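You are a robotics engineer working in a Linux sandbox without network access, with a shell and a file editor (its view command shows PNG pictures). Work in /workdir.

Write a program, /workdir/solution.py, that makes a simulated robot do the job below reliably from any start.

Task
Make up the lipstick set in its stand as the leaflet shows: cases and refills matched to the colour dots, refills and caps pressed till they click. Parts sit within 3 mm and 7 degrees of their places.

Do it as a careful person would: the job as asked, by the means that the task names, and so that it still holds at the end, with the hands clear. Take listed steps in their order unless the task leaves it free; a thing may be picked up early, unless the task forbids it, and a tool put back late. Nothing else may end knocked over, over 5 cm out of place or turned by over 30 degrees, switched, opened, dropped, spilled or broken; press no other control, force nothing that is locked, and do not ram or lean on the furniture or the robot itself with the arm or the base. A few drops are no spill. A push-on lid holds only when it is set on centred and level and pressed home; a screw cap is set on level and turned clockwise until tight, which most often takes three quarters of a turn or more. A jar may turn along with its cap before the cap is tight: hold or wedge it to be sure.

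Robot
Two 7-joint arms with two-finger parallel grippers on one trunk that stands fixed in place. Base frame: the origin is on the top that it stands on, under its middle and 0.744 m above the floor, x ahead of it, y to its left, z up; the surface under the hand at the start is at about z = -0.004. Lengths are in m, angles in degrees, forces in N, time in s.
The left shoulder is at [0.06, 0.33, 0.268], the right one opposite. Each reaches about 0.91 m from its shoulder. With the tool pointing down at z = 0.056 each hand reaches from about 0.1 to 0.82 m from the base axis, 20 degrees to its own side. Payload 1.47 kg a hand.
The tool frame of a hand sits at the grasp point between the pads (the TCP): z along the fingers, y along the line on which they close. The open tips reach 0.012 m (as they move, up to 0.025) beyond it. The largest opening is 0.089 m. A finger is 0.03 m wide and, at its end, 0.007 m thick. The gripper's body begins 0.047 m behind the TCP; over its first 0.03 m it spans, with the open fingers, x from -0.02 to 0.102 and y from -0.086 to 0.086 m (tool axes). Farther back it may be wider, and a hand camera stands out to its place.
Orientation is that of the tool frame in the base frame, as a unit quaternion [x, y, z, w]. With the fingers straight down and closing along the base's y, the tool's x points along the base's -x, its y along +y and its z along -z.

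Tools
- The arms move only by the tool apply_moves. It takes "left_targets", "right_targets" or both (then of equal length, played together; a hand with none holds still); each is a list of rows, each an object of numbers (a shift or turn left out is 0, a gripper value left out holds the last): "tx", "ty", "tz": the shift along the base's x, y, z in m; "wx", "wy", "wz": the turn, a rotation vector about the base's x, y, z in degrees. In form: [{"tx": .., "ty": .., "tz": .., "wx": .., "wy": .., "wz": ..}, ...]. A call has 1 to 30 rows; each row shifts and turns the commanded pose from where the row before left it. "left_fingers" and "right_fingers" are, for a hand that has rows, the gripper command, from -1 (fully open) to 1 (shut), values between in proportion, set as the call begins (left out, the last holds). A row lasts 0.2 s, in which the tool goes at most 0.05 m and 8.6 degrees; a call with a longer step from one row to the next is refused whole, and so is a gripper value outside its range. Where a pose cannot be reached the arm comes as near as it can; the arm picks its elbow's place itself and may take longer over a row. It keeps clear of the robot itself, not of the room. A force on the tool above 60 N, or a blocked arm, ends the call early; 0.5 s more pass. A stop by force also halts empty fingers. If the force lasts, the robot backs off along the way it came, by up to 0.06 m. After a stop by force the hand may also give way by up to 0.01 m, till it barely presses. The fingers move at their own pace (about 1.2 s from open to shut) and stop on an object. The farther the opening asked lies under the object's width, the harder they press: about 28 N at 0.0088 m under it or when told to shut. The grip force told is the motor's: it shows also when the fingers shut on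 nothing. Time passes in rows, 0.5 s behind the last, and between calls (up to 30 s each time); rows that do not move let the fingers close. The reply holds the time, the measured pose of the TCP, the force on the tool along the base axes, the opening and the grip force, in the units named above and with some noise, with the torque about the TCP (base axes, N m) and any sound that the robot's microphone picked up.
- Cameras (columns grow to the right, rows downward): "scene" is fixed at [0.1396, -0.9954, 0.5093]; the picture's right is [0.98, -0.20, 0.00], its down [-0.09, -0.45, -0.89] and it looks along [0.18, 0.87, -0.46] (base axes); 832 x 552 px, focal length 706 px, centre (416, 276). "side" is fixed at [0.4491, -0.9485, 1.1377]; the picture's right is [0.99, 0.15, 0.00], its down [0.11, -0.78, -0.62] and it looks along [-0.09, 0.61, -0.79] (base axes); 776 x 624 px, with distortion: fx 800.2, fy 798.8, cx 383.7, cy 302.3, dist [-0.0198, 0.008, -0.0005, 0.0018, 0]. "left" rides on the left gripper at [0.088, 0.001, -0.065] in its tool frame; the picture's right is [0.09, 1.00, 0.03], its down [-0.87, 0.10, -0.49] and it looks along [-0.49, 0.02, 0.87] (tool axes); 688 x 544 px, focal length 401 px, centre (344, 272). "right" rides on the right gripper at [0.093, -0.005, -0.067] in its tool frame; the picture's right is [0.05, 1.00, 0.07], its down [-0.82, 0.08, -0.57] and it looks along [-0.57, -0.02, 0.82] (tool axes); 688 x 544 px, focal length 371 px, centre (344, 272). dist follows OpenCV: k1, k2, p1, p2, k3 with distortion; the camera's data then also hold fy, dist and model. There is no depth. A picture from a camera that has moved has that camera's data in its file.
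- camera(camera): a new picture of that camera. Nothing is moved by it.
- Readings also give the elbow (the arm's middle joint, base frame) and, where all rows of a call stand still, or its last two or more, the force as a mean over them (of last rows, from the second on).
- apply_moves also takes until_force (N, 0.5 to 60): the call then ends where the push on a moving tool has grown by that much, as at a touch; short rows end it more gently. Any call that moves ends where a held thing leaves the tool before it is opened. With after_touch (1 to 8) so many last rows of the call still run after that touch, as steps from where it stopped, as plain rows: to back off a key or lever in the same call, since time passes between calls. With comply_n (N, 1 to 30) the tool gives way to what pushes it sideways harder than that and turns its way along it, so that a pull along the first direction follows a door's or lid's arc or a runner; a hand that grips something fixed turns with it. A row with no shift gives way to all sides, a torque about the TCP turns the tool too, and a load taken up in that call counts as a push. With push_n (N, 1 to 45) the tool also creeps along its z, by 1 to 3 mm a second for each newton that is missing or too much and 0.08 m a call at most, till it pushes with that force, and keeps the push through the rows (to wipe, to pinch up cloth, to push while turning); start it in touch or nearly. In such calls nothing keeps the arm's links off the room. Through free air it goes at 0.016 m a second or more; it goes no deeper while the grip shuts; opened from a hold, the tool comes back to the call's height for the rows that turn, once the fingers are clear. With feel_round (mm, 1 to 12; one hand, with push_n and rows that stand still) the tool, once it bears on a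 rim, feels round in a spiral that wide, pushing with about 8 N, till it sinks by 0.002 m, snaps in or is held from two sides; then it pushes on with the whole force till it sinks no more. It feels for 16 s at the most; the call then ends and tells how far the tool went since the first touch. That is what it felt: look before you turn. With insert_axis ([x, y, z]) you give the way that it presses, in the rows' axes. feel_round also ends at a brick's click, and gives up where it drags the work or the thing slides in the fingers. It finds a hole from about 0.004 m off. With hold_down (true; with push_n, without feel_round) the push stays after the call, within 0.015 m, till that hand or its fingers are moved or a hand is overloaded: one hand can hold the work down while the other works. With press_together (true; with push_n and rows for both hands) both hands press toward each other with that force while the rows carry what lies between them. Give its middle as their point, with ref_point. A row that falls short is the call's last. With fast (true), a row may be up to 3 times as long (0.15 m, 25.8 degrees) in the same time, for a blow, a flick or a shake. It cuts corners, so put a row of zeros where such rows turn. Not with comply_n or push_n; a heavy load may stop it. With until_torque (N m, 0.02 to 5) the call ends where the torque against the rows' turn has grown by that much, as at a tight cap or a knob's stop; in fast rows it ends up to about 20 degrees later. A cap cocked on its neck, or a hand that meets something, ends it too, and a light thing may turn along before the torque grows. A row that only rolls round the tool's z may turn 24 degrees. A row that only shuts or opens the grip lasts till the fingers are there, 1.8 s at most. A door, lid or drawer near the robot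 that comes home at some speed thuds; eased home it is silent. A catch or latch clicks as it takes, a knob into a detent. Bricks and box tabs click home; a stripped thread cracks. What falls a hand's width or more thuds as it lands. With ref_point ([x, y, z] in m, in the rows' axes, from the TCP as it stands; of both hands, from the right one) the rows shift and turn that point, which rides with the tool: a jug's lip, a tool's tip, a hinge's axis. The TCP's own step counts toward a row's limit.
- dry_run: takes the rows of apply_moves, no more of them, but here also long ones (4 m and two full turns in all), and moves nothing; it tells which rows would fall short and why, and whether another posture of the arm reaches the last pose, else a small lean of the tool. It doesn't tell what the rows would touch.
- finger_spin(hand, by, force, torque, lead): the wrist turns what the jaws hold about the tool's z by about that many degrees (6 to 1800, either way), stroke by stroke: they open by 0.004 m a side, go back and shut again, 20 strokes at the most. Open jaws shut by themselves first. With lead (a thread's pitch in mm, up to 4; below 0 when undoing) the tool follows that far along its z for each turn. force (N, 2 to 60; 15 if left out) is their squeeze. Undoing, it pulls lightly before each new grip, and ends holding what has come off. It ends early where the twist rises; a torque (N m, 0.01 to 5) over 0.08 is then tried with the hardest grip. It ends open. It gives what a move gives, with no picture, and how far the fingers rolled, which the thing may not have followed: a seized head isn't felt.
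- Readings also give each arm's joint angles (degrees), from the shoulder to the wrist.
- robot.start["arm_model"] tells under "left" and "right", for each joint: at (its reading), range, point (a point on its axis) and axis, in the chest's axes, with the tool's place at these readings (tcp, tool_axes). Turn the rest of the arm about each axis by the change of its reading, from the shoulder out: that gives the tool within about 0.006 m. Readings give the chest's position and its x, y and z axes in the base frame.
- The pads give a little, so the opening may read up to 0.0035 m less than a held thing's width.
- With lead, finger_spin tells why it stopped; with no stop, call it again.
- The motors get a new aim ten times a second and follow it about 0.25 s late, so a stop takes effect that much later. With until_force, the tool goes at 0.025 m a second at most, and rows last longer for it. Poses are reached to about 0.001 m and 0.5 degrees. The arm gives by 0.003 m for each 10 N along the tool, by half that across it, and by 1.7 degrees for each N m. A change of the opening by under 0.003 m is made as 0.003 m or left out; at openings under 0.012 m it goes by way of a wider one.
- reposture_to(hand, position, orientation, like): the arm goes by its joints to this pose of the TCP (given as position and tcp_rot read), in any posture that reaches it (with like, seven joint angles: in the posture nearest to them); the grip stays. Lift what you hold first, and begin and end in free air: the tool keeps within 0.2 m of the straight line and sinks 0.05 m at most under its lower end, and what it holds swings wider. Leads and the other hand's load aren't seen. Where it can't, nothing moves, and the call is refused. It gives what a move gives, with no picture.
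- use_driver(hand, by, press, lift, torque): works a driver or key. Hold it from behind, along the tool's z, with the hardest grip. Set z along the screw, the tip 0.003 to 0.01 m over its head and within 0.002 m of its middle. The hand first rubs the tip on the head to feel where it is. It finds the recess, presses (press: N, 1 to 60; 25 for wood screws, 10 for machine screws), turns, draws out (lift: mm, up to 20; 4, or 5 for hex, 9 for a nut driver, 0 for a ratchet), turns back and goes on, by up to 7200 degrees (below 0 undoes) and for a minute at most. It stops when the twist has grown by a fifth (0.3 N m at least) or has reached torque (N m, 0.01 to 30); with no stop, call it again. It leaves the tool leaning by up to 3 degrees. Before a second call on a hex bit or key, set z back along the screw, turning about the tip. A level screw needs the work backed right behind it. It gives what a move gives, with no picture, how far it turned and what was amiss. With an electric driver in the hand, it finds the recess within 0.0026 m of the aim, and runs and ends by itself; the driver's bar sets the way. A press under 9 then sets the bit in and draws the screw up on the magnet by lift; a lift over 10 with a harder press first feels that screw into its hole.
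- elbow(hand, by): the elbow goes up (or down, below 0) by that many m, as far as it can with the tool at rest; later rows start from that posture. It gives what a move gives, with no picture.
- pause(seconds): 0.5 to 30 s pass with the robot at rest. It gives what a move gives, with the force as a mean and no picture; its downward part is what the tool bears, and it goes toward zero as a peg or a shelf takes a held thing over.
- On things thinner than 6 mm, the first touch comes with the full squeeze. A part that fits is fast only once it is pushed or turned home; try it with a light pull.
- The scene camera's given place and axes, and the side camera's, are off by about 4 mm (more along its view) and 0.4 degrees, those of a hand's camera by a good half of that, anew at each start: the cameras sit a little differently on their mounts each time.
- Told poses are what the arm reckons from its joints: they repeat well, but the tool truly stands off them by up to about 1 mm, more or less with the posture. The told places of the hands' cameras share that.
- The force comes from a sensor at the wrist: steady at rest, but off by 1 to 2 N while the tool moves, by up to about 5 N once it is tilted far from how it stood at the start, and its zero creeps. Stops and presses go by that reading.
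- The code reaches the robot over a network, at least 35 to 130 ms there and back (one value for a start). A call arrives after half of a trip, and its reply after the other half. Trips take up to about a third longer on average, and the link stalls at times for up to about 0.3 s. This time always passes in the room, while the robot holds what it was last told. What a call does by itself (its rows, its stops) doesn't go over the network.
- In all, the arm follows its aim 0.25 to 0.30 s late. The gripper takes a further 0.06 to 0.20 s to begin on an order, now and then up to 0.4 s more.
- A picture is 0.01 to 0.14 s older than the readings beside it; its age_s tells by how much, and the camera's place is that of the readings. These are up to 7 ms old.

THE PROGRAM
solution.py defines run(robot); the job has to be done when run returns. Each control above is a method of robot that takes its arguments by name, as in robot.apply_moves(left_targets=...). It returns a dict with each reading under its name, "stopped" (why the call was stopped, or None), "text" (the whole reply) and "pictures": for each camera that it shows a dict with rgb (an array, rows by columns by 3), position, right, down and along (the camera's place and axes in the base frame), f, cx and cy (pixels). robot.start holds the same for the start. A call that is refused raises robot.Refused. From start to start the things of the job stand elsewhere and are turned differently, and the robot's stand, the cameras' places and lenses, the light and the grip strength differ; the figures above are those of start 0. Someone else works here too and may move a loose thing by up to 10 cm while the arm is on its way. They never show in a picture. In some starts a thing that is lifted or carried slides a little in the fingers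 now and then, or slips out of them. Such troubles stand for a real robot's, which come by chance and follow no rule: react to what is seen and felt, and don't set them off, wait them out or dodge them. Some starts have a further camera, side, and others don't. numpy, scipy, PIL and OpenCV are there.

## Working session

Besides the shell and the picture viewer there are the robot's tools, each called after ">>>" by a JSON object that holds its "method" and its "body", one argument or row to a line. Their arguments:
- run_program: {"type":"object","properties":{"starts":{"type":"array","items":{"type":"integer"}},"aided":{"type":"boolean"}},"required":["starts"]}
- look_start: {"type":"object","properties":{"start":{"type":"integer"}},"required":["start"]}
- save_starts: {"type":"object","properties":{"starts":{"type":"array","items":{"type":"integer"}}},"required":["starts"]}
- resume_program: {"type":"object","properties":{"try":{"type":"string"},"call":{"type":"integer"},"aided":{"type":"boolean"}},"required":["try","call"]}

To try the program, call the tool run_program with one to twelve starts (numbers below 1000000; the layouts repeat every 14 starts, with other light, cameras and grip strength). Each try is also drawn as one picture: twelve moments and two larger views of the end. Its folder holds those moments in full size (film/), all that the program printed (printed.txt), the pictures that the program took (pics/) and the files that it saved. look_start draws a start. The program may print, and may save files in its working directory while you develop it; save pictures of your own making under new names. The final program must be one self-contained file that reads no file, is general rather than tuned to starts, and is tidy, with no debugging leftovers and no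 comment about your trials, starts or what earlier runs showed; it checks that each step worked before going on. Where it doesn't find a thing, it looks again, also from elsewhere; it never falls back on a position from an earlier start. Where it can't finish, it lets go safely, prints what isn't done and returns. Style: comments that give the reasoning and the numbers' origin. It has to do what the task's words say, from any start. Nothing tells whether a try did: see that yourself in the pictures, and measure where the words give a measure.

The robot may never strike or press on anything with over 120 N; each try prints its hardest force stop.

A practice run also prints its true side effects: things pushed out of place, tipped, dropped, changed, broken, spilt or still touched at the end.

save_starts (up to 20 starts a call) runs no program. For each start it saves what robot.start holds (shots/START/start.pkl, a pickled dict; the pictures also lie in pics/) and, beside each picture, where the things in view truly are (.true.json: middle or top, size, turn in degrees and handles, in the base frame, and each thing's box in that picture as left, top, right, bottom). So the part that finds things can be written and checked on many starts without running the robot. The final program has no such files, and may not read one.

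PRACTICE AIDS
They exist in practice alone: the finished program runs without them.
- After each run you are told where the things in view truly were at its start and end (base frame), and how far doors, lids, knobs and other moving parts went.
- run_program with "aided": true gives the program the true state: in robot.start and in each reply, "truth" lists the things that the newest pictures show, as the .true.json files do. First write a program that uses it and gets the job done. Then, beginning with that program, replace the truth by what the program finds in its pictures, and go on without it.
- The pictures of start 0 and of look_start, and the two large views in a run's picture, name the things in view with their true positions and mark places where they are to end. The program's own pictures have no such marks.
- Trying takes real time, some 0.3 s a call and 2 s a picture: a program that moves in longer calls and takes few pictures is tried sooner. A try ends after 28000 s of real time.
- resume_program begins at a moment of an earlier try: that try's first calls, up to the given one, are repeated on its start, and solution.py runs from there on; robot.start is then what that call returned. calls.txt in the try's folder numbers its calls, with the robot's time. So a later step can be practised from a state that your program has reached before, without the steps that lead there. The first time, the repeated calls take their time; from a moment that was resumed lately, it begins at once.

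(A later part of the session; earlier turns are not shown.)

```bash
cd /workdir && cat src/c_plan.py
```

```text
# --------------------------------------------------------------------------- planning

# About how far a turn of each joint by one radian moves the arm.
LEVERS = np.array([.5, .5, .35, .35, .2, .25, .08])
# The gaps to the table, walls, leaflet, things and the rest of the robot are kept apart,
# for the tool and for the links; last comes the arm's gap to itself. DOUBT is how wrong
# each may be (the links add the play of the elbow); ROOMY is wanted on top in transit.
DOUBT = np.array([.0005, .010, .004, .001, .002, .01, .015, .012, .01, .002, LINK_GUARD])
ROOMY = np.array([.070, .040, .030, .025, .030, .06, .030, .030, .03, .030, .012])


def plain(hand, q):
    """Whether a posture is fit to pause in: tool low and downward, wrist bent and well out.

    reposture_to only takes a posture near the one asked. With a straight wrist, or with
    the upper arm leaning far back, the nearest that it finds may be quite another.
    """
    p, R = tool_pose(hand, q)
    wrist = p - .2 * R[..., 2] - SHOULDER * MIRROR[hand]
    return ((p[..., 2] < .5) & (p[..., 0] > 0) & (R[..., 2, 2] < 0) & (length(wrist[..., :2]) > .15)
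            & (np.abs(q[..., 5]) > 15 * DEG) & (q[..., 1] > -52 * DEG))


@dataclass
class Way:
    """Straight tool moves from pose to pose, with the postures that they pass through."""
    cost: float
    poses: list
    postures: np.ndarray


class Space:
    """Where one arm can go with its fingers at one opening."""

    def __init__(self, room, hand, opening, avoid=NO_SPHERES, load=None, without=()):
        self.room, self.hand = room, hand
        self.tool = np.vstack([hand_spheres(opening), load.spheres() if load else NO_SPHERES])
        self.parts = np.vstack([FLANGES] + [part.spheres() for part in room.parts() if not any(
            length((part.foot - point)[:2]) < .004 for point in without)])
        other_foot = link_spheres(OTHER[hand], np.zeros(7), LINK_GUARD)[ARM_LINKS == 0]
        self.robot = np.vstack([MAST_SPHERES, FOOT_GUARDS, other_foot, avoid])

    def _gaps_of(self, spheres):
        room, centres = self.room, spheres[..., :3]
        local = room.table.to_local(centres)
        table, walls, easel, blocks = np.array([
            local[..., 2], (room.table.size / 2 - local)[..., :2].min(-1) + WALL_GAP,
            room.easel.distance(centres),
            np.min([block.distance(centres) for block in room.blocks()], 0)]) - spheres[..., 3]
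        return np.stack([table, walls, easel, np.minimum(blocks, gaps_to(spheres, self.parts)),
                         gaps_to(spheres, self.robot)], -1).min(-2)

    def tool_gaps(self, p, R):
        return self._gaps_of(placed(self.tool, p, R)) - DOUBT[:5]

    def gaps(self, q):
        """The eleven gaps for each of the postures q; all are positive where it is free."""
        tool, links = placed(self.tool, *tool_pose(self.hand, q)), link_spheres(self.hand, q)
        own = np.min([(length(a[:, :, None, :3] - b[:, None, :, :3]) - a[:, :, None, 3] - b[:, None, :, 3]).min((1, 2))
                      for a, b in ((tool[:, self.tool[:, 3] > .005], links[:, ARM_LINKS < 6]),
                                   (links[:, ARM_LINKS > 4], links[:, ARM_LINKS < 3]))], 0)
        return np.c_[self._gaps_of(tool), self._gaps_of(links[:, ARM_LINKS > 0]), own] - DOUBT

    def ways(self, q_now, options):
        """The ways to run through one of the options (cost, poses), roughly the best first."""
        ranked = []
        for cost, poses in options:
            points = np.vstack([np.linspace(a[0], b[0], 7) for a, b in zip(poses, poses[1:] + poses[-1:])])
            gaps = self.tool_gaps(points, poses[-1][1]).min(0)
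            if gaps.min() > 0:
                # A gap that shrinks to nothing weighs as much as a metre of travel.
                cost += np.exp(-gaps[1:] / [.015, .008, .003, .008]).sum()
                q = postures(self.hand, *poses[-1])
                # Stops, a straight elbow or wrist, leaning back and twisting make moves unsure.
                poor = (np.exp(-joint_room(q) / (8 * DEG)) + np.exp((35 * DEG - q[:, 3]) / (10 * DEG))
                        + np.exp(-np.abs(q[:, 5]) / (15 * DEG)) + 2 * np.maximum(-50 * DEG - q[:, 1], 0)
                        + .08 * q[:, 2] ** 2 + .04 * q[:, 4] ** 2)
                ranked += [(c, poses, posture) for c, posture in
                           zip(cost + poor + .4 * length((q - q_now) * LEVERS), q)]
        ranked.sort(key=lambda entry: entry[0])
        tries = Counter()
        for first in range(0, len(ranked), 250):
            batch = ranked[first:first + 250]
            gaps = self.gaps(np.array([entry[2] for entry in batch]))[:, 5:]
            costs = np.array([entry[0] for entry in batch]) + np.exp(-np.maximum(gaps, 0) / .015).sum(1)
            for i in np.argsort(costs):
                _, poses, q = batch[i]
                if gaps[i].min() > 0 and tries[id(poses)] < 6:
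                    tries[id(poses)] += 1
                    path = self.follow(q, poses[-2::-1])
                    if path is not None:
                        yield Way(costs[i], poses, path[::-1])

    def follow(self, q, poses):
        """The postures on straight moves from q through the poses, or None if they aren't free."""
        path = q[None]
        for pose in poses:
            line = follow_line(self.hand, path[-1], *pose)
            if line is None or self.gaps(line[1:]).min() < 0:
                return None
            path = np.vstack([path, line])
        return path

    def route(self, start, goal):
        """Postures to pass on straight joint moves; two random trees grow till they meet."""
        ends = np.array([start, goal])
        end_gaps = self.gaps(ends)
        if end_gaps[1].min() < 0:
            raise Setback(f'something is in the way of the {self.hand} arm')

        def free(a, b):
            q = np.linspace(a, b, int(np.abs(b - a) @ LEVERS / .02) + 2)
            # Where an end is tight, the gap only has to widen with the distance from it.
            away = np.maximum(length((q - ends[:, None]) * LEVERS) - .04, 0)[..., None]
            need = np.minimum(share * ROOMY, (np.minimum(end_gaps * .7, end_gaps - .001)[:, None]
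                                              + .25 * share * away).min(0))
            return all((self.gaps(q[i::4]) >= need[i::4]).all() for i in range(min(4, len(q))))

        for share, draws in ((1, 150), (.5, 400), (.2, 1000)):
            path = [start, goal] if free(start, goal) else None
            trees = [[[start]], [[goal]]]
            for draw in range(draws):
                if path:
                    break
                aim = np.clip(start + RANDOM.random() * (goal - start) + RANDOM.normal(size=7)
                              * RANDOM.uniform(.1, .4 + min(draw / 60, 1.5)), *(JOINT_RANGE + [.08, -.08]).T)
                mine, theirs = trees[draw % 2], trees[1 - draw % 2]
                branch = min(mine, key=lambda b: length((b[-1] - aim) * LEVERS))
                q = branch[-1] + (aim - branch[-1]) * min(1, .25 / length((aim - branch[-1]) * LEVERS))
                if plain(self.hand, q) and free(branch[-1], q):
                    mine.append(branch + [q])
                    facing = min(theirs, key=lambda b: length((b[-1] - q) * LEVERS))
                    if free(q, facing[-1]):
                        path = (mine[-1] + facing[::-1])[::-1 if draw % 2 else 1]
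            if path:
                short, i = [], 0
                while i < len(path) - 1:
                    i = next(j for j in range(len(path) - 1, i, -1) if j == i + 1 or free(path[i], path[j]))
                    short.append(path[i])
                return short
        raise Setback(f'no free route for the {self.hand} arm')
```

```bash
cd /workdir && cat src/d_arm.py
```

```text
# --------------------------------------------------------------------------- the arms

TOUCH = 4.      # N; twice the force reading's error on the move


class Slipped(Setback):
    """The fingers no longer hold their part."""


class Refused(Setback):
    """The robot would not make a move; nothing has moved."""


class Arm:
    """One arm: its readings and its moves. Both arms share one dict of readings."""

    def __init__(self, robot, hand, readings, room):
        self.robot, self.hand, self.readings, self.room = robot, hand, readings, room
        self.other = None
        self.load = None                    # the part in the fingers, in the tool frame
        self.clicked = False                # whether a catch was heard to take since this was cleared
        shot = readings['pictures'][hand]   # the camera's pose and its error, in the tool frame too
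        self.camera_place = (shot['position'] - self.p) @ self.R
        self.camera_axes = np.array([shot['right'], shot['down'], shot['along']]) @ self.R
        self.camera_error = find_camera_error(Picture(shot), self.p, self.R, self.opening)
        self.camera_white = np.zeros(2)     # shared with its pictures, and set once the stand is seen

    def _reading(self, name):
        return np.asarray(self.readings[f'{self.hand}_{name}'], float)

    q = property(lambda self: self._reading('joint angles') * DEG)
    p = property(lambda self: self._reading('position'))
    R = property(lambda self: Rotation.from_quat(self._reading('tcp_rot')).as_matrix())
    force = property(lambda self: self._reading('contact_force'))
    opening = property(lambda self: float(self._reading('grip_width')))
    carried = property(lambda self: self.load.moved(self.p, self.R))

    def spheres(self, q=None, guard=LINK_GUARD):
        """The arm as it stands, or all that it fills in the given postures."""
        tool = np.vstack([hand_spheres(self.opening), self.load.spheres() if self.load else NO_SPHERES])
        pose = (self.p, self.R) if q is None else tool_pose(self.hand, q)
        return np.concatenate([link_spheres(self.hand, self.q if q is None else q, guard),
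                               placed(tool, *pose)], -2).reshape(-1, 4)

    def call(self, control, **arguments):
        """Run a control of the robot and tell whether it was stopped on the way."""
        try:
            self.readings.update(getattr(self.robot, control)(**arguments))
        except self.robot.Refused as refusal:
            raise Refused(f'{control} was refused: {refusal}') from refusal
        self.clicked |= bool(re.search('heard:.*(snap|click)', self.readings['text']))
        for arm in (self, self.other):
            if arm.load and arm.opening < .4 * arm.load.width:
                lost, arm.load = arm.carried, None
                raise Slipped(f'the {lost.kind.name} slipped out of the {arm.hand} hand', lost)
        return bool(self.readings['stopped'])

    def rows(self, shift, swing=(0, 0, 0), step=.025):
        """Equal rows for a straight move; a call takes 30, each of 8.6 degrees at most."""
        count = int(np.clip(np.ceil(max(length(shift) / step, length(swing) / (6 * DEG))), 1, 27))
        row = np.r_[shift, np.divide(swing, DEG)] / count
        return [dict(zip(('tx', 'ty', 'tz', 'wx', 'wy', 'wz'), row.tolist()))] * count

    def play(self, rows, **options):
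        return self.call('apply_moves', **{f'{self.hand}_targets': rows}, **options)

    def shift(self, shift, swing=(0, 0, 0), step=.025, **options):
        return self.play(self.rows(shift, swing, step), **options)

    def move(self, p, R, step=.025, **options):
        return self.shift(p - self.p, rotation_between(self.R, R), step, **options)

    def can_move(self, p, R):
        reply = self.robot.dry_run(**{f'{self.hand}_targets': self.rows(p - self.p, rotation_between(self.R, R))})
        return 'fall short' not in reply['text']

    def approach(self, p, R):
        """A straight move that ends at any touch; tells whether it arrived.

        It halts halfway, so that the rest can make up for the joints' friction.
        """
        halfway = p + min(.02, length(self.p - p) / 2) * unit(self.p - p)
        return not (self.move(halfway, R, step=.005, until_force=TOUCH + 1) or self.move(p, R, step=.003, until_force=TOUCH))

    def touch_down(self, lowest):
        """Go straight down till the tool bears on something, at most to this height."""
        self.shift((lowest - self.p[2]) * Z, step=.002, until_force=TOUCH)
        self.unload()

    @contextmanager
    def reaching(self, out=Z):
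        """Whatever happens on a reach into a tight place, the tool comes straight out again."""
        def back_out():
            way = (entry - self.p) @ out
            if way > .003:
                self.shift(way * out, step=.012)

        entry = self.p
        try:
            yield
        finally:
            try:
                back_out()
            finally:
                back_out()      # a slip cuts the first move short

    def unload(self):
        """Rise till the tool no longer presses down."""
        if self.force[2] > 2:
            self.shift((self.force[2] - 1) * give(self.hand, self.q)[2] * Z)

    def set_opening(self, opening):
        if abs(opening - self.opening) > .002:
            command = float(np.clip(1 - 2 * opening / FULL_OPENING, -1, 1))
            self.play([{}, {}], **{f'{self.hand}_fingers': command})

    def grip(self, part):
        """Shut the fingers on a part; the opening tells whether it is between them."""
        opening = self.opening
        self.set_opening(0)
        if abs(self.opening - part.width) > .003:
            self.set_opening(opening)
            raise Setback(f'the fingers missed the {part.kind.name}')
        held = part.seen_from(self.p, self.R)
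        axis = unit(held.axis * [1, 0, 1])
        self.load = replace(held, foot=held.middle * [1, 0, 1] - axis * held.height / 2, axis=axis)

    def release(self, opening):
        self.load = None
        self.set_opening(opening)

    def swing_to(self, q):
        """A straight joint move, halved as often as it takes. Tells whether the arm took this posture."""
        line = np.linspace(self.q, q, 9)
        points, facings = tool_pose(self.hand, line)
        # reposture_to lets the tool stray by 0.2 m and sink by 0.05 m; half of that is used.
        if (length(points - np.linspace(points[0], points[-1], 9)).max() > .1
                or points[[0, -1], 2].min() - points[:, 2].min() > .025):
            return self.swing_to(line[4]) and self.swing_to(q)
        try:
            stopped = self.call('reposture_to', hand=self.hand, position=points[-1].tolist(), like=(q / DEG).tolist(),
                                orientation=Rotation.from_matrix(facings[-1]).as_quat().tolist())
        except Refused:
            if np.abs(q - self.q).max() > 12 * DEG:
                return self.swing_to(line[4]) and self.swing_to(q)
            stopped = self.move(points[-1], facings[-1])
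        if stopped:
            raise Setback(f'the {self.hand} arm was stopped: {self.readings["stopped"]}')
        return length(link_spheres(self.hand, q) - link_spheres(self.hand, self.q)).max() < .04

    def travel(self, goal):
        """Go to a posture by a free route; plan anew where the arm has left it."""
        for _ in range(4):
            space = Space(self.room, self.hand, self.opening, self.other.spheres(), self.load)
            if all(self.swing_to(q) for q in space.route(self.q, goal)):
                return
        raise Setback(f'the {self.hand} arm does not take the posture asked')

    def give_way(self, spheres, gap=.025):
        """Draw back, by the least move, till the arm is well clear of these spheres."""
        if gaps_to(self.spheres()[(ARM_LINKS < 2).sum():], spheres).min() > gap:
            return
        space = Space(self.room, self.hand, self.opening, self.other.spheres(), self.load)
        q = self.q + RANDOM.normal(size=(6000, 7)) * RANDOM.uniform(.1, 1, (6000, 1)) * [1, .7, .4, .7, .4, .5, .3]
        q = q[(joint_room(q) > 5 * DEG) & plain(self.hand, q) & (tool_pose(self.hand, q)[0][:, 2] > .15)]
        q = q[np.argsort(length((q - self.q) * LEVERS) + .1 * q[:, 2] ** 2)]
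        for share in (1, .5, .1):
            for batch in np.array_split(q, 20):
                batch = batch[(space.gaps(batch) > share * ROOMY).all(1)]
                for posture in batch:
                    if gaps_to(self.spheres(posture)[(ARM_LINKS < 2).sum():], spheres).min() > share * (3 * gap + LINK_GUARD) - LINK_GUARD:
                        return self.travel(posture)

    def enter(self, ways, keep_free=NO_SPHERES, other_stays=False):
        """Go to the beginning of the first of these ways that the robot can take, and give that way."""
        failed, trouble = [], Setback(f'no free pose for the {self.hand} arm')
        for way in ways:
            if any(length((way.postures[0] - q) * LEVERS) < .15 for q in failed):
                continue
            try:
                if not other_stays:
                    self.other.give_way(np.vstack([keep_free, self.spheres(np.vstack([
                        .3 * self.q + .7 * way.postures[0], way.postures[[0, -1]]]))]))
                    if gaps_to(self.spheres(way.postures, guard=0), self.other.spheres()).min() < 0:
                        raise Setback(f'the {self.other.hand} arm cannot make room')
                self.travel(way.postures[0])
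                if len(way.poses) == 1 or self.can_move(*way.poses[-1]):
                    return way
            except Slipped:
                raise
            except Setback as setback:
                trouble = setback
            failed.append(way.postures[0])
            if len(failed) == 4:
                break
        raise trouble
```

```bash
cd /workdir && cat src/e_picture.py src/f1_stand.py
```

```text
# --------------------------------------------------------------------------- pictures

class Picture:
    """A camera picture with its projection.

    Colours are kept as logarithms, so that exposure and colour cast are mere offsets.
    """

    def __init__(self, shot, correction=0., white=None):
        self.white = white
        self.rgb = np.asarray(shot['rgb'], np.float32)
        self.origin = np.asarray(shot['position'], float) + correction
        self.axes = np.array([shot['right'], shot['down'], shot['along']], float)
        self.f, self.centre = shot['f'], np.array([shot['cx'], shot['cy']]) - 0.5
        # The 8 grey levels added keep the grain in black areas from looking like colour.
        self.log = np.log(cv2.GaussianBlur(self.rgb, (0, 0), 0.9) + 8)
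        self.tint = -np.diff(self.log, axis=2)      # red over green, green over blue
        self.hidden = np.zeros(self.rgb.shape[:2], np.uint8)

    def project(self, points):
        local = (points - self.origin) @ self.axes.T
        return self.centre + self.f * local[..., :2] / np.maximum(local[..., 2:], 1e-3)

    def rays(self, pixels):
        local = (np.asarray(pixels, float) - self.centre) / self.f
        return unit(local @ self.axes[:2] + self.axes[2])

    def on_level(self, pixels, z):
        rays = self.rays(pixels)
        return self.origin + rays * (z - self.origin[2]) / np.minimum(rays[..., 2:], -1e-3)

    def read(self, image, pixels, outside=0):
        """Interpolated values of an image of this picture's size."""
        flat = np.clip(pixels, -9, 9999).reshape(-1, 2).astype(np.float32)
        count = len(flat)
        rows = np.resize(flat, (count // 512 + 1, 512, 2))     # remap takes no very long rows
        values = cv2.remap(image, rows, None, cv2.INTER_LINEAR, borderValue=(outside,) * 4)
        return values.reshape((-1,) + image.shape[2:])[:count].reshape(pixels.shape[:-1] + image.shape[2:])

    def shows(self, pixels):
        return self.read(self.hidden, pixels, outside=255) == 0

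    def _fill(self, mask, corners):
        corners = corners[(corners - self.origin) @ self.axes[2] > .01]
        if len(corners) > 2:
            pixels = np.clip(self.project(corners), -2e4, 2e4).round().astype(np.int32)
            cv2.fillConvexPoly(mask, cv2.convexHull(pixels), 255)
        return mask

    def region(self, corners):
        """The pixels covered by the convex body with these corners."""
        return self._fill(np.zeros_like(self.hidden), corners) > 0

    def hide(self, corners):
        self._fill(self.hidden, corners)

    def hide_spheres(self, spheres):
        ring = np.linspace(0, 2 * np.pi, 12, endpoint=False)[:, None]
        for centre, radius in zip(spheres[:, :3], spheres[:, 3]):
            ray = centre - self.origin
            if ray @ self.axes[2] > .3 * length(ray) > .4 * radius:
                a = unit(np.cross(ray, self.axes[0]))
                b = unit(np.cross(ray, a))
                self.hide(centre + (1.1 * radius + .001) * (np.cos(ring) * a + np.sin(ring) * b))

    def without(self, parts):
        """A copy in which these parts are hidden too."""
        other = copy.copy(self)
        other.hidden = self.hidden.copy()
        for part in parts:
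            other.hide_spheres(part.spheres())
        return other

    def step_across(self, points, outward, reach=2.5):
        """Colour just inside an edge less that just outside, and where that can be seen."""
        pixels = self.project(points)
        step = reach * unit(self.project(points + 1e-4 * outward) - pixels)
        change = self.read(self.log, pixels - step) - self.read(self.log, pixels + step)
        return change, self.shows(pixels - step) & self.shows(pixels + step)


def find_camera_error(picture, p, R, opening):
    """How far a hand camera sits from its told place, by where it sees its own black pads."""
    x, y, z = .0149, opening / 2 + .0003, tip_reach(opening)
    # Edges (from, to, outward) that stand against the background, short of the rounded corners.
    edges = [((.012, y, z), (-.012, y, z), -Y), ((-x, y, z - .004), (-x, y, z - .030), -Y),
             ((x, y + .002, z), (x, y + .005, z), Z), ((x, y + .0074, z - .003), (x, y + .0074, z - .011), Y)]
    points = np.vstack([np.linspace(a, b, 12) * m for a, b, _ in edges for m in MIRROR.values()])
    outward = np.vstack([np.tile(out, (12, 1)) * m for _, _, out in edges for m in MIRROR.values()])
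    along = np.vstack([np.tile(np.subtract(b, a), (12, 1)) * m for a, b, _ in edges for m in MIRROR.values()])
    square = unit(np.cross(along, points - (picture.origin - p) @ R))
    square *= np.sign((square * outward).sum(1, keepdims=True))

    def score(errors):
        world = p + (points - errors[:, None]) @ R.T
        return sum(np.tanh(-picture.step_across(world, square @ R.T, reach)[0].mean(-1)).mean(-1)
                   for reach in (1, 2, 4, 8, 16))

    return climb(score, np.zeros(3), np.full(3, .003))[0]


# --------------------------------------------------------------------------- the room

def find_table(pictures, easel):
    """The table's far and left edge, from the long straight edges that the pictures agree on.

    The far one lies behind the leaflet, the left one beyond the left arm's foot.
    """
    offsets = np.arange(-1.0, 1.0, .005)
    best = None
    for yaw in np.arange(-24, 24.1, 1.5) * DEG:
        total, edges = 0, []
        for axis, span in enumerate((np.arange(-.7, .7, .02), np.arange(-.05, .7, .012))):
            normal, along = turn(2, yaw).T[[axis, 1 - axis]]
            points = offsets[:, None, None] * normal + span[:, None] * along
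            votes = np.zeros(len(offsets))
            for picture in pictures:
                across, seen = picture.step_across(points, normal)
                lengthwise, _ = picture.step_across(points, along)
                # A change of 0.15 counts in full: length shall win over strength.
                sharp = np.clip((length(across) - 1.5 * length(lengthwise) - .04) / .15, 0, 1)
                share = (sharp * seen).sum(1) / (seen.sum(1) + 20)
                # The cameras' errors and the unknown height spread an edge by 15 mm.
                votes += ndimage.maximum_filter1d(share, 7) + .3 * share
            opposite = np.interp(offsets - TABLE_SIZE[axis], offsets, ndimage.maximum_filter1d(votes, 9))
            least = max((easel.corners() @ normal).max() - .03, (SHOULDER * MIRROR['left']) @ normal + .05)
            votes = (votes + .5 * opposite) * (offsets > least) * (offsets < TABLE_SIZE[axis] + .03)
            total += votes.max()
            edges.append(offsets[np.argmax(votes)])
        if best is None or total > best[0]:
            best = total, yaw, edges
    _, yaw, edges = best
    return Block(turn(2, yaw) @ (np.r_[edges, 0] - TABLE_SIZE / 2), yaw, TABLE_SIZE)


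def find_easel(pictures):
    """The leaflet's place: where its outline is lighter inside than outside."""
    t = np.linspace(.03, .97, 16)[:, None]
    corners = np.array([(-.5, -.5, 0), (-.5, .5, 0), (.5, .5, 1), (.5, -.5, 1)]) * EASEL_SIZE
    border = np.vstack([a + t * (b - a) for a, b in zip(corners, np.roll(corners, -1, 0))])
    inward = np.repeat(unit(np.roll(corners, 1, 0) - corners), len(t), 0)
    papers = [cv2.morphologyEx(picture.log.min(2), cv2.MORPH_CLOSE, np.ones((7, 7))) for picture in pictures]

    def score(poses, reach, step=1):
        sides = [(border + s * reach * inward)[::step] * poses[:, None, [3, 4, 3]] @ turn(2, -poses[:, 2])
                 + poses[:, None, :3] * [1, 1, 0] for s in (1, -1)]
        total = 0
        for picture, paper in zip(pictures, papers):
            inside, outside = (picture.project(side) for side in sides)
            lighter = np.clip(picture.read(paper, inside) - picture.read(paper, outside), -.3, .3)
            total += ((lighter - .05) * (picture.shows(inside) & picture.shows(outside))).sum(1)
        return total

    poses = grid(np.arange(.38, .8, .015), np.arange(-.5, .55, .02), np.arange(-40, 41, 5) * DEG, [1.], [1.])
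    pose = poses[np.argmax(score(poses, .02, 2))]
    pose, _ = climb(lambda poses: sum(score(poses, reach) for reach in (.016, .008, .004)), pose, [.015, .015, .05, .02, .04])
    return Easel(np.r_[pose[:2], 0], pose[2], EASEL_SIZE * pose[[3, 4, 3]])


# --------------------------------------------------------------------------- stand and holder

class Face:
    """The pale top of the stand or the holder: a rectangle with round spots (x, y, radius) in rows."""

    def __init__(self, build, size, spots):
        self.build, self.size, self.spots = build, size, np.array(spots)
        # Points on all edges, each with the direction from the dark side to the pale one.
        ring = heading(np.arange(12) * 30 * DEG)
        points = [(x, y, 0) + radius * ring for x, y, radius in spots]
        paler = [ring] * len(spots)
        for side, along, count in ((X, Y, 6), (-X, Y, 6), (Y, X, 16), (-Y, X, 16)):
            points.append((side / 2 + np.linspace(-.44, .44, count)[:, None] * along) * size)
            paler.append(np.tile(-side, (count, 1)))
        self.points, self.paler = np.vstack(points), np.vstack(paler)

    def contrast(self, picture, poses, reach):
        """Per edge point, from -1 to 1, for poses (x, y, z of the top, turn, scale); and which are seen."""
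        R = turn(2, -poses[:, 3])
        change, seen = picture.step_across(poses[:, None, :3] + poses[:, 4, None, None] * self.points @ R,
                                           self.paler @ R, reach)
        # Whatever its colour, a spot or the table is darker than the top in green or in blue.
        step = -np.minimum(change[..., 1], change[..., 2])
        return seen * step / (np.abs(step) + .2), seen

    def pose_of(self, block):
        return np.r_[block.foot + block.size[2] * Z, block.yaw, block.size[0] / self.size[0]]

    def agreement(self, picture, block, seated=()):
        """The share of the edges in view that are really there, and the share that is in view."""
        covered = picture.without(block.home(*place) for place in seated)
        contrast, seen = self.contrast(covered, self.pose_of(block)[None], 2.5)
        return (contrast > .3).sum() / max(seen.sum(), 1), seen.mean()

    def fit(self, pictures, block, doubt=.003, free_scale=False):
        def score(poses):
            return sum(self.contrast(picture, poses, reach)[0].sum(1) for picture in pictures for reach in reaches)

        pose = self.pose_of(block)
        pixel = min(length(picture.origin - pose[:3]) / picture.f for picture in pictures)
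        for spread, reaches in ((doubt, (2.5, doubt / pixel + 2)), (.001, (1.2,))):
            pose, _ = climb(score, pose, spread * np.array([1, 1, 1.5, 10, 8 * free_scale]), count=120)
        return self.build(pose[:3] - self.size[2] * pose[4] * Z, pose[3], self.size * pose[4])

    def find(self, picture, level, scale, seated=()):
        """The block, if most of it is in the picture: any two spots a pitch apart suggest poses."""
        top, step = level + self.size[2] * scale, .002
        span = np.arange(-.35, .35, step)
        cells = (grid(span, span, [0]) + picture.on_level(picture.centre, top)).reshape(len(span), -1, 3)
        pixels = picture.project(cells)
        shade = picture.read(picture.log, pixels).min(-1)
        dip = cv2.GaussianBlur(cv2.morphologyEx(shade, cv2.MORPH_BLACKHAT, np.ones((15, 15))), (0, 0), 2.5)
        peaks = (dip == ndimage.maximum_filter(dip, 9)) & (dip > .1) & picture.shows(pixels)
        spots = cells[peaks][np.argsort(-dip[peaks])[:150]]
        pitch = (self.spots[1, 0] - self.spots[0, 0]) * scale
        poses = []
        for a, b in spots[np.argwhere(np.abs(cdist(spots, spots) / (2 * pitch) - 1) < .09)]:
            if length(spots - (a + b) / 2).min() < .005:
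                yaw, size = np.arctan2(*(b - a)[1::-1]), scale * length(b - a) / (2 * pitch)
                poses += [np.r_[a - turn(2, yaw) @ (x, y, 0) * size, yaw, size] for x, y, _ in self.spots]
        if not poses:
            return None
        pose = poses[np.argmax(self.contrast(picture, np.array(poses), 4)[0].sum(1))]
        # What looks larger than the scale says is nearer.
        middle = picture.origin + (pose[:3] - picture.origin) * scale / pose[4]
        block = self.fit([picture], self.build(middle - self.size[2] * scale * Z, pose[3], self.size * scale))
        there, in_view = self.agreement(picture, block, seated)[0], self.agreement(picture, block)[1]
        return block if there > .85 and in_view > .65 and abs(block.foot[2] - level) < .035 else None


# On the stand the spots are the colour dots and the gold rims of the sockets.
STAND_FACE = Face(Stand, STAND_SIZE, np.r_[np.c_[DOTS[:, :2], [.007] * 4], np.c_[SOCKETS[:, :2], [.0134] * 4 + [.009]]])
HOLDER_FACE = Face(Block, HOLDER_SIZE, np.c_[HOLES[:, :2], [.007] * 5])


def stand_white(pictures, stand):
    """The tint that one camera gives the stand's white top; overexposed pixels hardly count."""
    blank = stand.to_world(grid(SOCKETS[:4, 0] + .0215, np.linspace(-.028, .028, 9), STAND_SIZE[2:]) * stand.scale)
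    views = [(picture, picture.project(blank)) for picture in pictures]
    weights = [p.shows(pixels) * np.where(p.read(p.rgb, pixels).max(-1) < 250, 1, .02) for p, pixels in views]
    return np.average(np.vstack([p.read(p.tint, pixels) for p, pixels in views]), 0, np.hstack(weights) + 1e-9)


def dot_colours(pictures, stand):
    """Each dot's tint, from the picture in which the lamp's glare washes it out least."""
    dots = stand.to_world((DOTS[:, None] + .004 * heading(np.arange(8) * 45 * DEG)) * stand.scale)
    tints = np.array([(np.median(p.read(p.tint, p.project(dots)), 1) - p.white)
                      * p.shows(p.project(dots)).all(1, keepdims=True) for p in pictures])
    return tints[length(tints).argmax(0), range(len(DOTS))]
```

```bash
cd /workdir && cat src/f2_parts.py
```

```text
# --------------------------------------------------------------------------- the parts

GOLD = heading(66 * DEG)[:2]    # its tint against white points this way


def bare_table(look, hidden, window):
    """How the table would look with nothing on it: the median over a window of so many pixels."""
    small, hidden = look[4::8, 4::8], hidden[4::8, 4::8]
    reach = np.linspace(-window / 16, window / 16, 9).round().astype(int)
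    padded = np.pad(np.where(hidden[..., None], np.inf, small), [(reach[-1],) * 2] * 2 + [(0, 0)], constant_values=np.inf)
    stack = np.sort([padded[i:i + len(small), j:j + small.shape[1]] for i, j in grid(reach, reach) + reach[-1]], 0)
    median = np.take_along_axis(stack, np.isfinite(stack).sum(0, keepdims=True) // 2, 0)[0]
    return cv2.resize(cv2.blur(np.where(np.isfinite(median), median, small), (3, 3)), look.shape[1::-1])


def facing_frame(picture, feet, axes):
    """For parts seen in a picture: the way to the camera, and the side and front of their cylinders."""
    view = unit(picture.origin - feet - .02 * axes)
    side = unit(np.cross(axes, view) + 1e-9)
    return view, side, np.cross(side, axes)


def outline(picture, kind, scale, feet, axes):
    """Points on the edges of a part for many poses, and the directions across those edges."""
    view, side, front = facing_frame(picture, feet, axes)
    # Rows of (side, front, height) for the points and for the edge's direction there.
    points, along, start = [], [], 0
    arc = heading(np.linspace(20, 160, 9) * DEG)
    for end, radius, _ in kind.zones:
        sides = grid((-radius, radius), [0], np.arange(start + .001, end, .0025))
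        points += [sides] + [radius * arc + height * Z for height in ((end,) if start else (0, end))]
        along += [0 * sides + Z] + [np.cross(Z, arc)] * (1 if start else 2)
        start = end
    basis = np.stack([side, front, axes], 1)
    points, along = np.vstack(points) @ basis, np.vstack(along) @ basis
    # The far half of a rim shows only on the end that is turned to the camera.
    head_on = ((axes * view).sum(1) > 0)[:, None, None]
    rim = np.where(head_on, start * Z - kind.zones[-1][1] * arc, -kind.zones[0][1] * arc)
    points = feet[:, None] + scale * np.hstack([points, rim @ basis])
    return points, np.cross(np.hstack([along, np.cross(Z, arc) @ basis]), view[:, None])


def outline_contrast(picture, kind, scale, feet, axes, reaches):
    """How clearly each of those points shows, from 0 to 1, and which are in view."""
    points, outward = outline(picture, kind, scale, feet, axes)
    contrast = 0
    for reach in reaches:
        change, seen = picture.step_across(points, outward, reach)
        step = length(change - .5 * change.mean(-1, keepdims=True))     # shading counts half
        contrast = contrast + seen * step ** 2 / (step ** 2 + (.07 if kind is CAP else .12) ** 2) / len(reaches)
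    return contrast, seen


def side_tints(picture, part, low, high):
    """The tints in view between two heights on the side of a part that faces the camera."""
    _, side, front = facing_frame(picture, part.foot, part.axis)
    ring = heading(np.linspace(65, 115, 5) * DEG)[:, :2] @ [side, front] * part.width / 2
    pixels = picture.project(ring[:, None] + part.at(np.linspace(low, high, 8)[:, None] * part.scale))
    return picture.read(picture.tint, pixels)[picture.shows(pixels)] - picture.white


def note_tint(picture, part):
    starts = [0] + [zone[0] for zone in part.kind.zones]
    for start, (end, _, surface) in zip(starts, part.kind.zones):
        tints = side_tints(picture, part, start + .2 * (end - start), end - .3 * (end - start))
        if surface == 'colour' and len(tints) > 20:
            slant = np.arccos(abs(unit(picture.origin - part.middle) @ part.axis))
            part.tints.append((slant, np.median(tints, 0)))


def fit_held(pictures, load, p, R):
    """A part's pose between the fingers. They centre it; it can only slide and swivel between them."""
    pivot = load.at(np.clip((Z * (tip_reach(load.width) - .008) - load.foot) @ load.axis, .008, load.firm - .008))
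    usual = np.array([.0012, .0004, .0012, 2 * DEG])
    # The lipstick is cut on the slant, so only the firm length has a known outline.
    firm = replace(load.kind, zones=load.kind.zones[:-1]) if load.firm < load.height else load.kind
    # One picture alone cannot tell a shift along its line of sight.
    blind = unit(load.foot - (pictures[0].origin - p) @ R) * (len(pictures) == 1)

    def poses(values):
        swivel = turn(1, values[:, 3])
        return pivot + values[:, :3] + swivel @ (load.foot - pivot), swivel @ load.axis

    def score(values):
        feet, axes = poses(values)
        views = [outline_contrast(picture, firm, load.scale, p + feet @ R.T, axes @ R.T, (1.5, 4)) for picture in pictures]
        odd = np.log1p((values / usual) ** 2).sum(1) + ((values[:, :3] @ np.c_[Y, blind] / usual[1]) ** 2).sum(1)
        return np.mean([np.where(seen, contrast, .6).mean(1) for contrast, seen in views], 0) - .006 * odd

    tries = [climb(score, np.zeros(4), usual * [wide, 1, wide, wide], rounds=10, count=100 * wide) for wide in (1, 5)]
    (foot,), (axis,) = poses(max(tries, key=lambda fit: fit[1])[0][None])
    return replace(load, foot=foot, axis=axis)


class Surfaces:
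    """A picture of the table, each pixel rated from -1 to 1 for each surface that parts have."""

    def __init__(self, picture, room):
        self.picture, self.room, self.scale = picture, room, room.stand.scale
        for block in room.blocks() + [room.easel]:
            if block is not room.holder:
                picture.hide(block.corners(.002))
        for place in room.seated:
            picture.hide_spheres(room.stand.home(*place).spheres())
        self.pixel = min(length(picture.on_level(picture.centre, room.level) - picture.origin), .4) / picture.f
        tint = picture.tint - picture.white.astype(np.float32)
        look = np.dstack([tint, picture.log.mean(2)])
        on_holder = picture.region(room.holder.corners(.002) if room.holder else NO_SPHERES[:, :3]) & (picture.hidden == 0)
        table = bare_table(look, on_holder | (picture.hidden > 0), .09 / self.pixel)
        if on_holder.any():
            holder = np.median(look[on_holder], 0)
            table[on_holder & (length(tint - holder[:2]) < length(tint - table[..., :2]))] = holder
        wood, lighter = table[..., :2], (look - table)[..., 2]

        def off_hue(hue, least):
            """Distance to the tints of a hue that are clearly stronger than the wood's."""
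            strength = np.maximum(tint @ hue, np.maximum(wood @ hue + .2, least))
            return length(tint - strength[..., None] * hue) / (.7 + strength)

        distances = {
            'table': np.hypot(length(tint - wood), .12 * lighter),
            'gold': off_hue(GOLD, .5),
            'colour': np.min([off_hue(hue, .45) for hue in unit(room.colours)], 0),
            # A cap is a milky grey that lets a little of the wood through.
            'clear': np.hypot(np.minimum(length(tint - .3 * wood + [0, .05]), length(tint - .65 * wood + [0, .04])),
                              .3 * np.minimum(lighter + .1, 0))}
        ratings = {}
        for surface, distance in distances.items():
            rest = np.min([d for name, d in distances.items() if name != surface], 0)
            ratings[surface] = np.tanh(2.5 * (rest - distance) / (rest + distance + .03)).astype(np.float32)
        ratings['any'] = -ratings.pop('table')
        # The wrong surface of a part is still better than bare table.
        self.maps = {surface: (rating + ratings['any']) / 2 for surface, rating in ratings.items()}
        # The brush's glossy handle takes on the wood's tint; it shows as a dark stripe.
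        stripe = cv2.morphologyEx(look[..., 2], cv2.MORPH_BLACKHAT, np.ones((int(.025 / self.pixel),) * 2))
        self.maps['black'] = np.tanh(10 * stripe - 1.5) - np.maximum(ratings['gold'], ratings['colour']).clip(0)

    def skin(self, kind, feet, axes):
        """For each zone and for the end in view: its surface, sample pixels and area in the picture."""
        view, side, front = facing_frame(self.picture, feet, axes)
        basis, head_on = np.stack([side, front, axes], 1) * self.scale, (axes * view).sum(1)
        arc, start = heading(np.arccos(np.linspace(-.8, .8, 5))), 0
        for end, radius, surface in kind.zones:
            count = int((end - start) / .003) + 1
            heights = start + (end - start) * (np.arange(count) + .5) / count
            points = (radius * arc + heights[:, None, None] * Z).reshape(-1, 3) @ basis
            yield surface, self.picture.project(feet[:, None] + points), 2 * radius * (end - start) * np.sqrt(1 - head_on ** 2)
            start = end
        disc = np.sqrt(np.linspace(.05, .95, 12))[:, None] * heading(np.arange(12) * 2.4)
        points = np.where(head_on[:, None, None] > 0, radius * disc + end * Z, kind.zones[0][1] * disc) @ basis
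        yield 'any', self.picture.project(feet[:, None] + points), np.pi * radius ** 2 * np.abs(head_on)

    def halo(self, kind, feet, axes):
        """Pixels 4 mm outside a part's outline."""
        view, side, _ = facing_frame(self.picture, feet, axes)
        radius, height = kind.zones[0][1], kind.zones[-1][0]
        sides = grid((-radius - .004, radius + .004), np.linspace(0, height, 5)) @ np.stack([side, axes], 1)
        beyond = np.cross(view, side) * (radius * np.abs((axes * view).sum(1, keepdims=True)) + .004)
        ends = [end + share * radius * side for end in (-beyond, height * axes + beyond) for share in (-.6, -.2, .2, .6)]
        return self.picture.project(feet[:, None] + self.scale * np.hstack([sides, np.stack(ends, 1)]))

    def rate(self, kind, feet, axes, edges=True):
        """For poses of a part: how well they match (1 at best), the share in view, and their rank."""
        picture, total, seen, weights, areas = self.picture, 0, 0, 0, 0
        for surface, pixels, area in self.skin(kind, feet, axes):
            rating, shown = picture.read(self.maps[surface], pixels), picture.shows(pixels)
            # The root lets narrow bands count too: they tell the kinds and their two ends apart.
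            total += np.sqrt(area) * np.where(shown, rating, .25).mean(1)
            seen, weights, areas = seen + area * shown.mean(1), weights + np.sqrt(area), areas + area
        halo = self.halo(kind, feet, axes)
        match = total / weights - .6 * np.where(picture.shows(halo), picture.read(self.maps['any'], halo).clip(0), .6).mean(1)
        if edges:
            contrast, _ = outline_contrast(picture, kind, self.scale, feet, axes, (1.5, .0015 / self.pixel + 1))
            match = (match + contrast.mean(1)) / 2
        # Of two that match alike, the one that explains more of the picture ranks higher.
        return match, seen / areas, match * np.sqrt(areas) * picture.f * self.pixel / .025 / length(
            feet + kind.gold * axes - picture.origin)

    def settle(self, part):
        """The part at the pose nearby that matches best, and its rating."""
        def poses(values):
            axes = turn(2, values[:, 2]) @ part.axis
            return part.middle + values * [1, 1, 0] - axes * part.height / 2, axes

        values, _ = climb(lambda v: self.rate(part.kind, *poses(v))[0], np.zeros(3), [.003, .003, 8 * DEG], rounds=8, count=64)
        feet, axes = poses(values[None])
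        return (replace(part, foot=feet[0], axis=axes[0]), *np.ravel(self.rate(part.kind, feet, axes)))

    def guesses(self, pixel):
        """The parts that could explain a patch of gold."""
        near, guesses = np.linspace(-.006, .006, 5), []
        for kind, stance in itertools.product(KINDS, (1, 0, -1)):
            if stance and kind is BRUSH or stance < 0 and kind is REFILL:
                continue
            values = grid(near, near, [0] if stance else np.arange(0, 360, 15) * DEG)
            axes = stance * Z + (not stance) * heading(values[:, 2])
            height = {1: kind.gold, 0: kind.zones[0][1], -1: kind.zones[-1][0] - kind.gold}[stance]
            gold = self.picture.on_level(pixel, self.room.level + height * self.scale) + values * [1, 1, 0]
            feet = gold - axes * kind.gold * self.scale
            ranks = self.rate(kind, feet, axes, edges=False)[2]
            guesses.append((ranks.max(), Part(kind, feet[ranks.argmax()], axes[ranks.argmax()], self.scale)))
        best = max(rank for rank, _ in guesses)
        return [part for rank, part in guesses if rank > max(.05, best - .25)]

    def update(self):
        """Bring the list of loose parts up to date, and give those that this picture shows well."""
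        picture, room = self.picture, self.room

        def judged(part, seen):
            ray = picture.origin - part.middle
            return seen > .8 and length(ray) < .55 and unit(ray)[2] > np.cos(58 * DEG)

        def overlap(a, b):
            return cdist(*(picture.project(part.spheres()[:, :3]) for part in (a, b))).min() < .009 / self.pixel

        # Every part has some gold on it, so new ones are looked for there.
        gold = cv2.GaussianBlur(self.maps['gold'].clip(0) * (picture.hidden == 0), (0, 0), .004 / self.pixel)
        pixels = np.argwhere((gold == ndimage.maximum_filter(gold, int(.012 / self.pixel))) & (gold > .03))[:, ::-1]
        pixels = pixels[room.table.inset(picture.on_level(pixels, room.level + .01)) > .015]
        rivals = [part for pixel in pixels[np.argsort(-picture.read(gold, pixels))[:24]] for part in self.guesses(pixel)]
        if room.holder:
            rivals = [part for part in rivals if room.holder.inset(part.middle) < 0]
            rivals += [Part(kind, foot, Z, self.scale) for foot in room.holder.to_world(HOLES * self.scale)
                       for kind in (BRUSH, REFILL) if self.rate(kind, foot[None], Z[None])[0] > .15]
        unjudged = [part for part in room.loose if not judged(part, self.rate(part.kind, part.foot[None], part.axis[None])[1])]
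        entries = []
        for part in rivals + [part for part in room.loose if part not in unjudged]:
            found, match, seen, rank = self.settle(part)
            # What was seen before, or rests as its kind is laid out, gets the benefit of the doubt.
            trust = 1.15 if part in room.loose else 1 if round(part.axis[2]) == part.kind.stands else .78
            entries.append((trust * rank, trust * match, seen, part, found))
        winners, shown = list(unjudged), []
        for _, match, seen, part, found in sorted(entries, key=lambda entry: -entry[0]):
            known = part in room.loose
            if not any(overlap(found, other) for other in winners if not (known and other in room.loose)):
                winners.append(part)
                part.foot, part.axis = found.foot, found.axis
                note_tint(picture, part)
                if match > .33 if known else match > .48 and judged(part, seen):
                    shown.append(part)
        room.loose = unjudged + shown
        return shown
```

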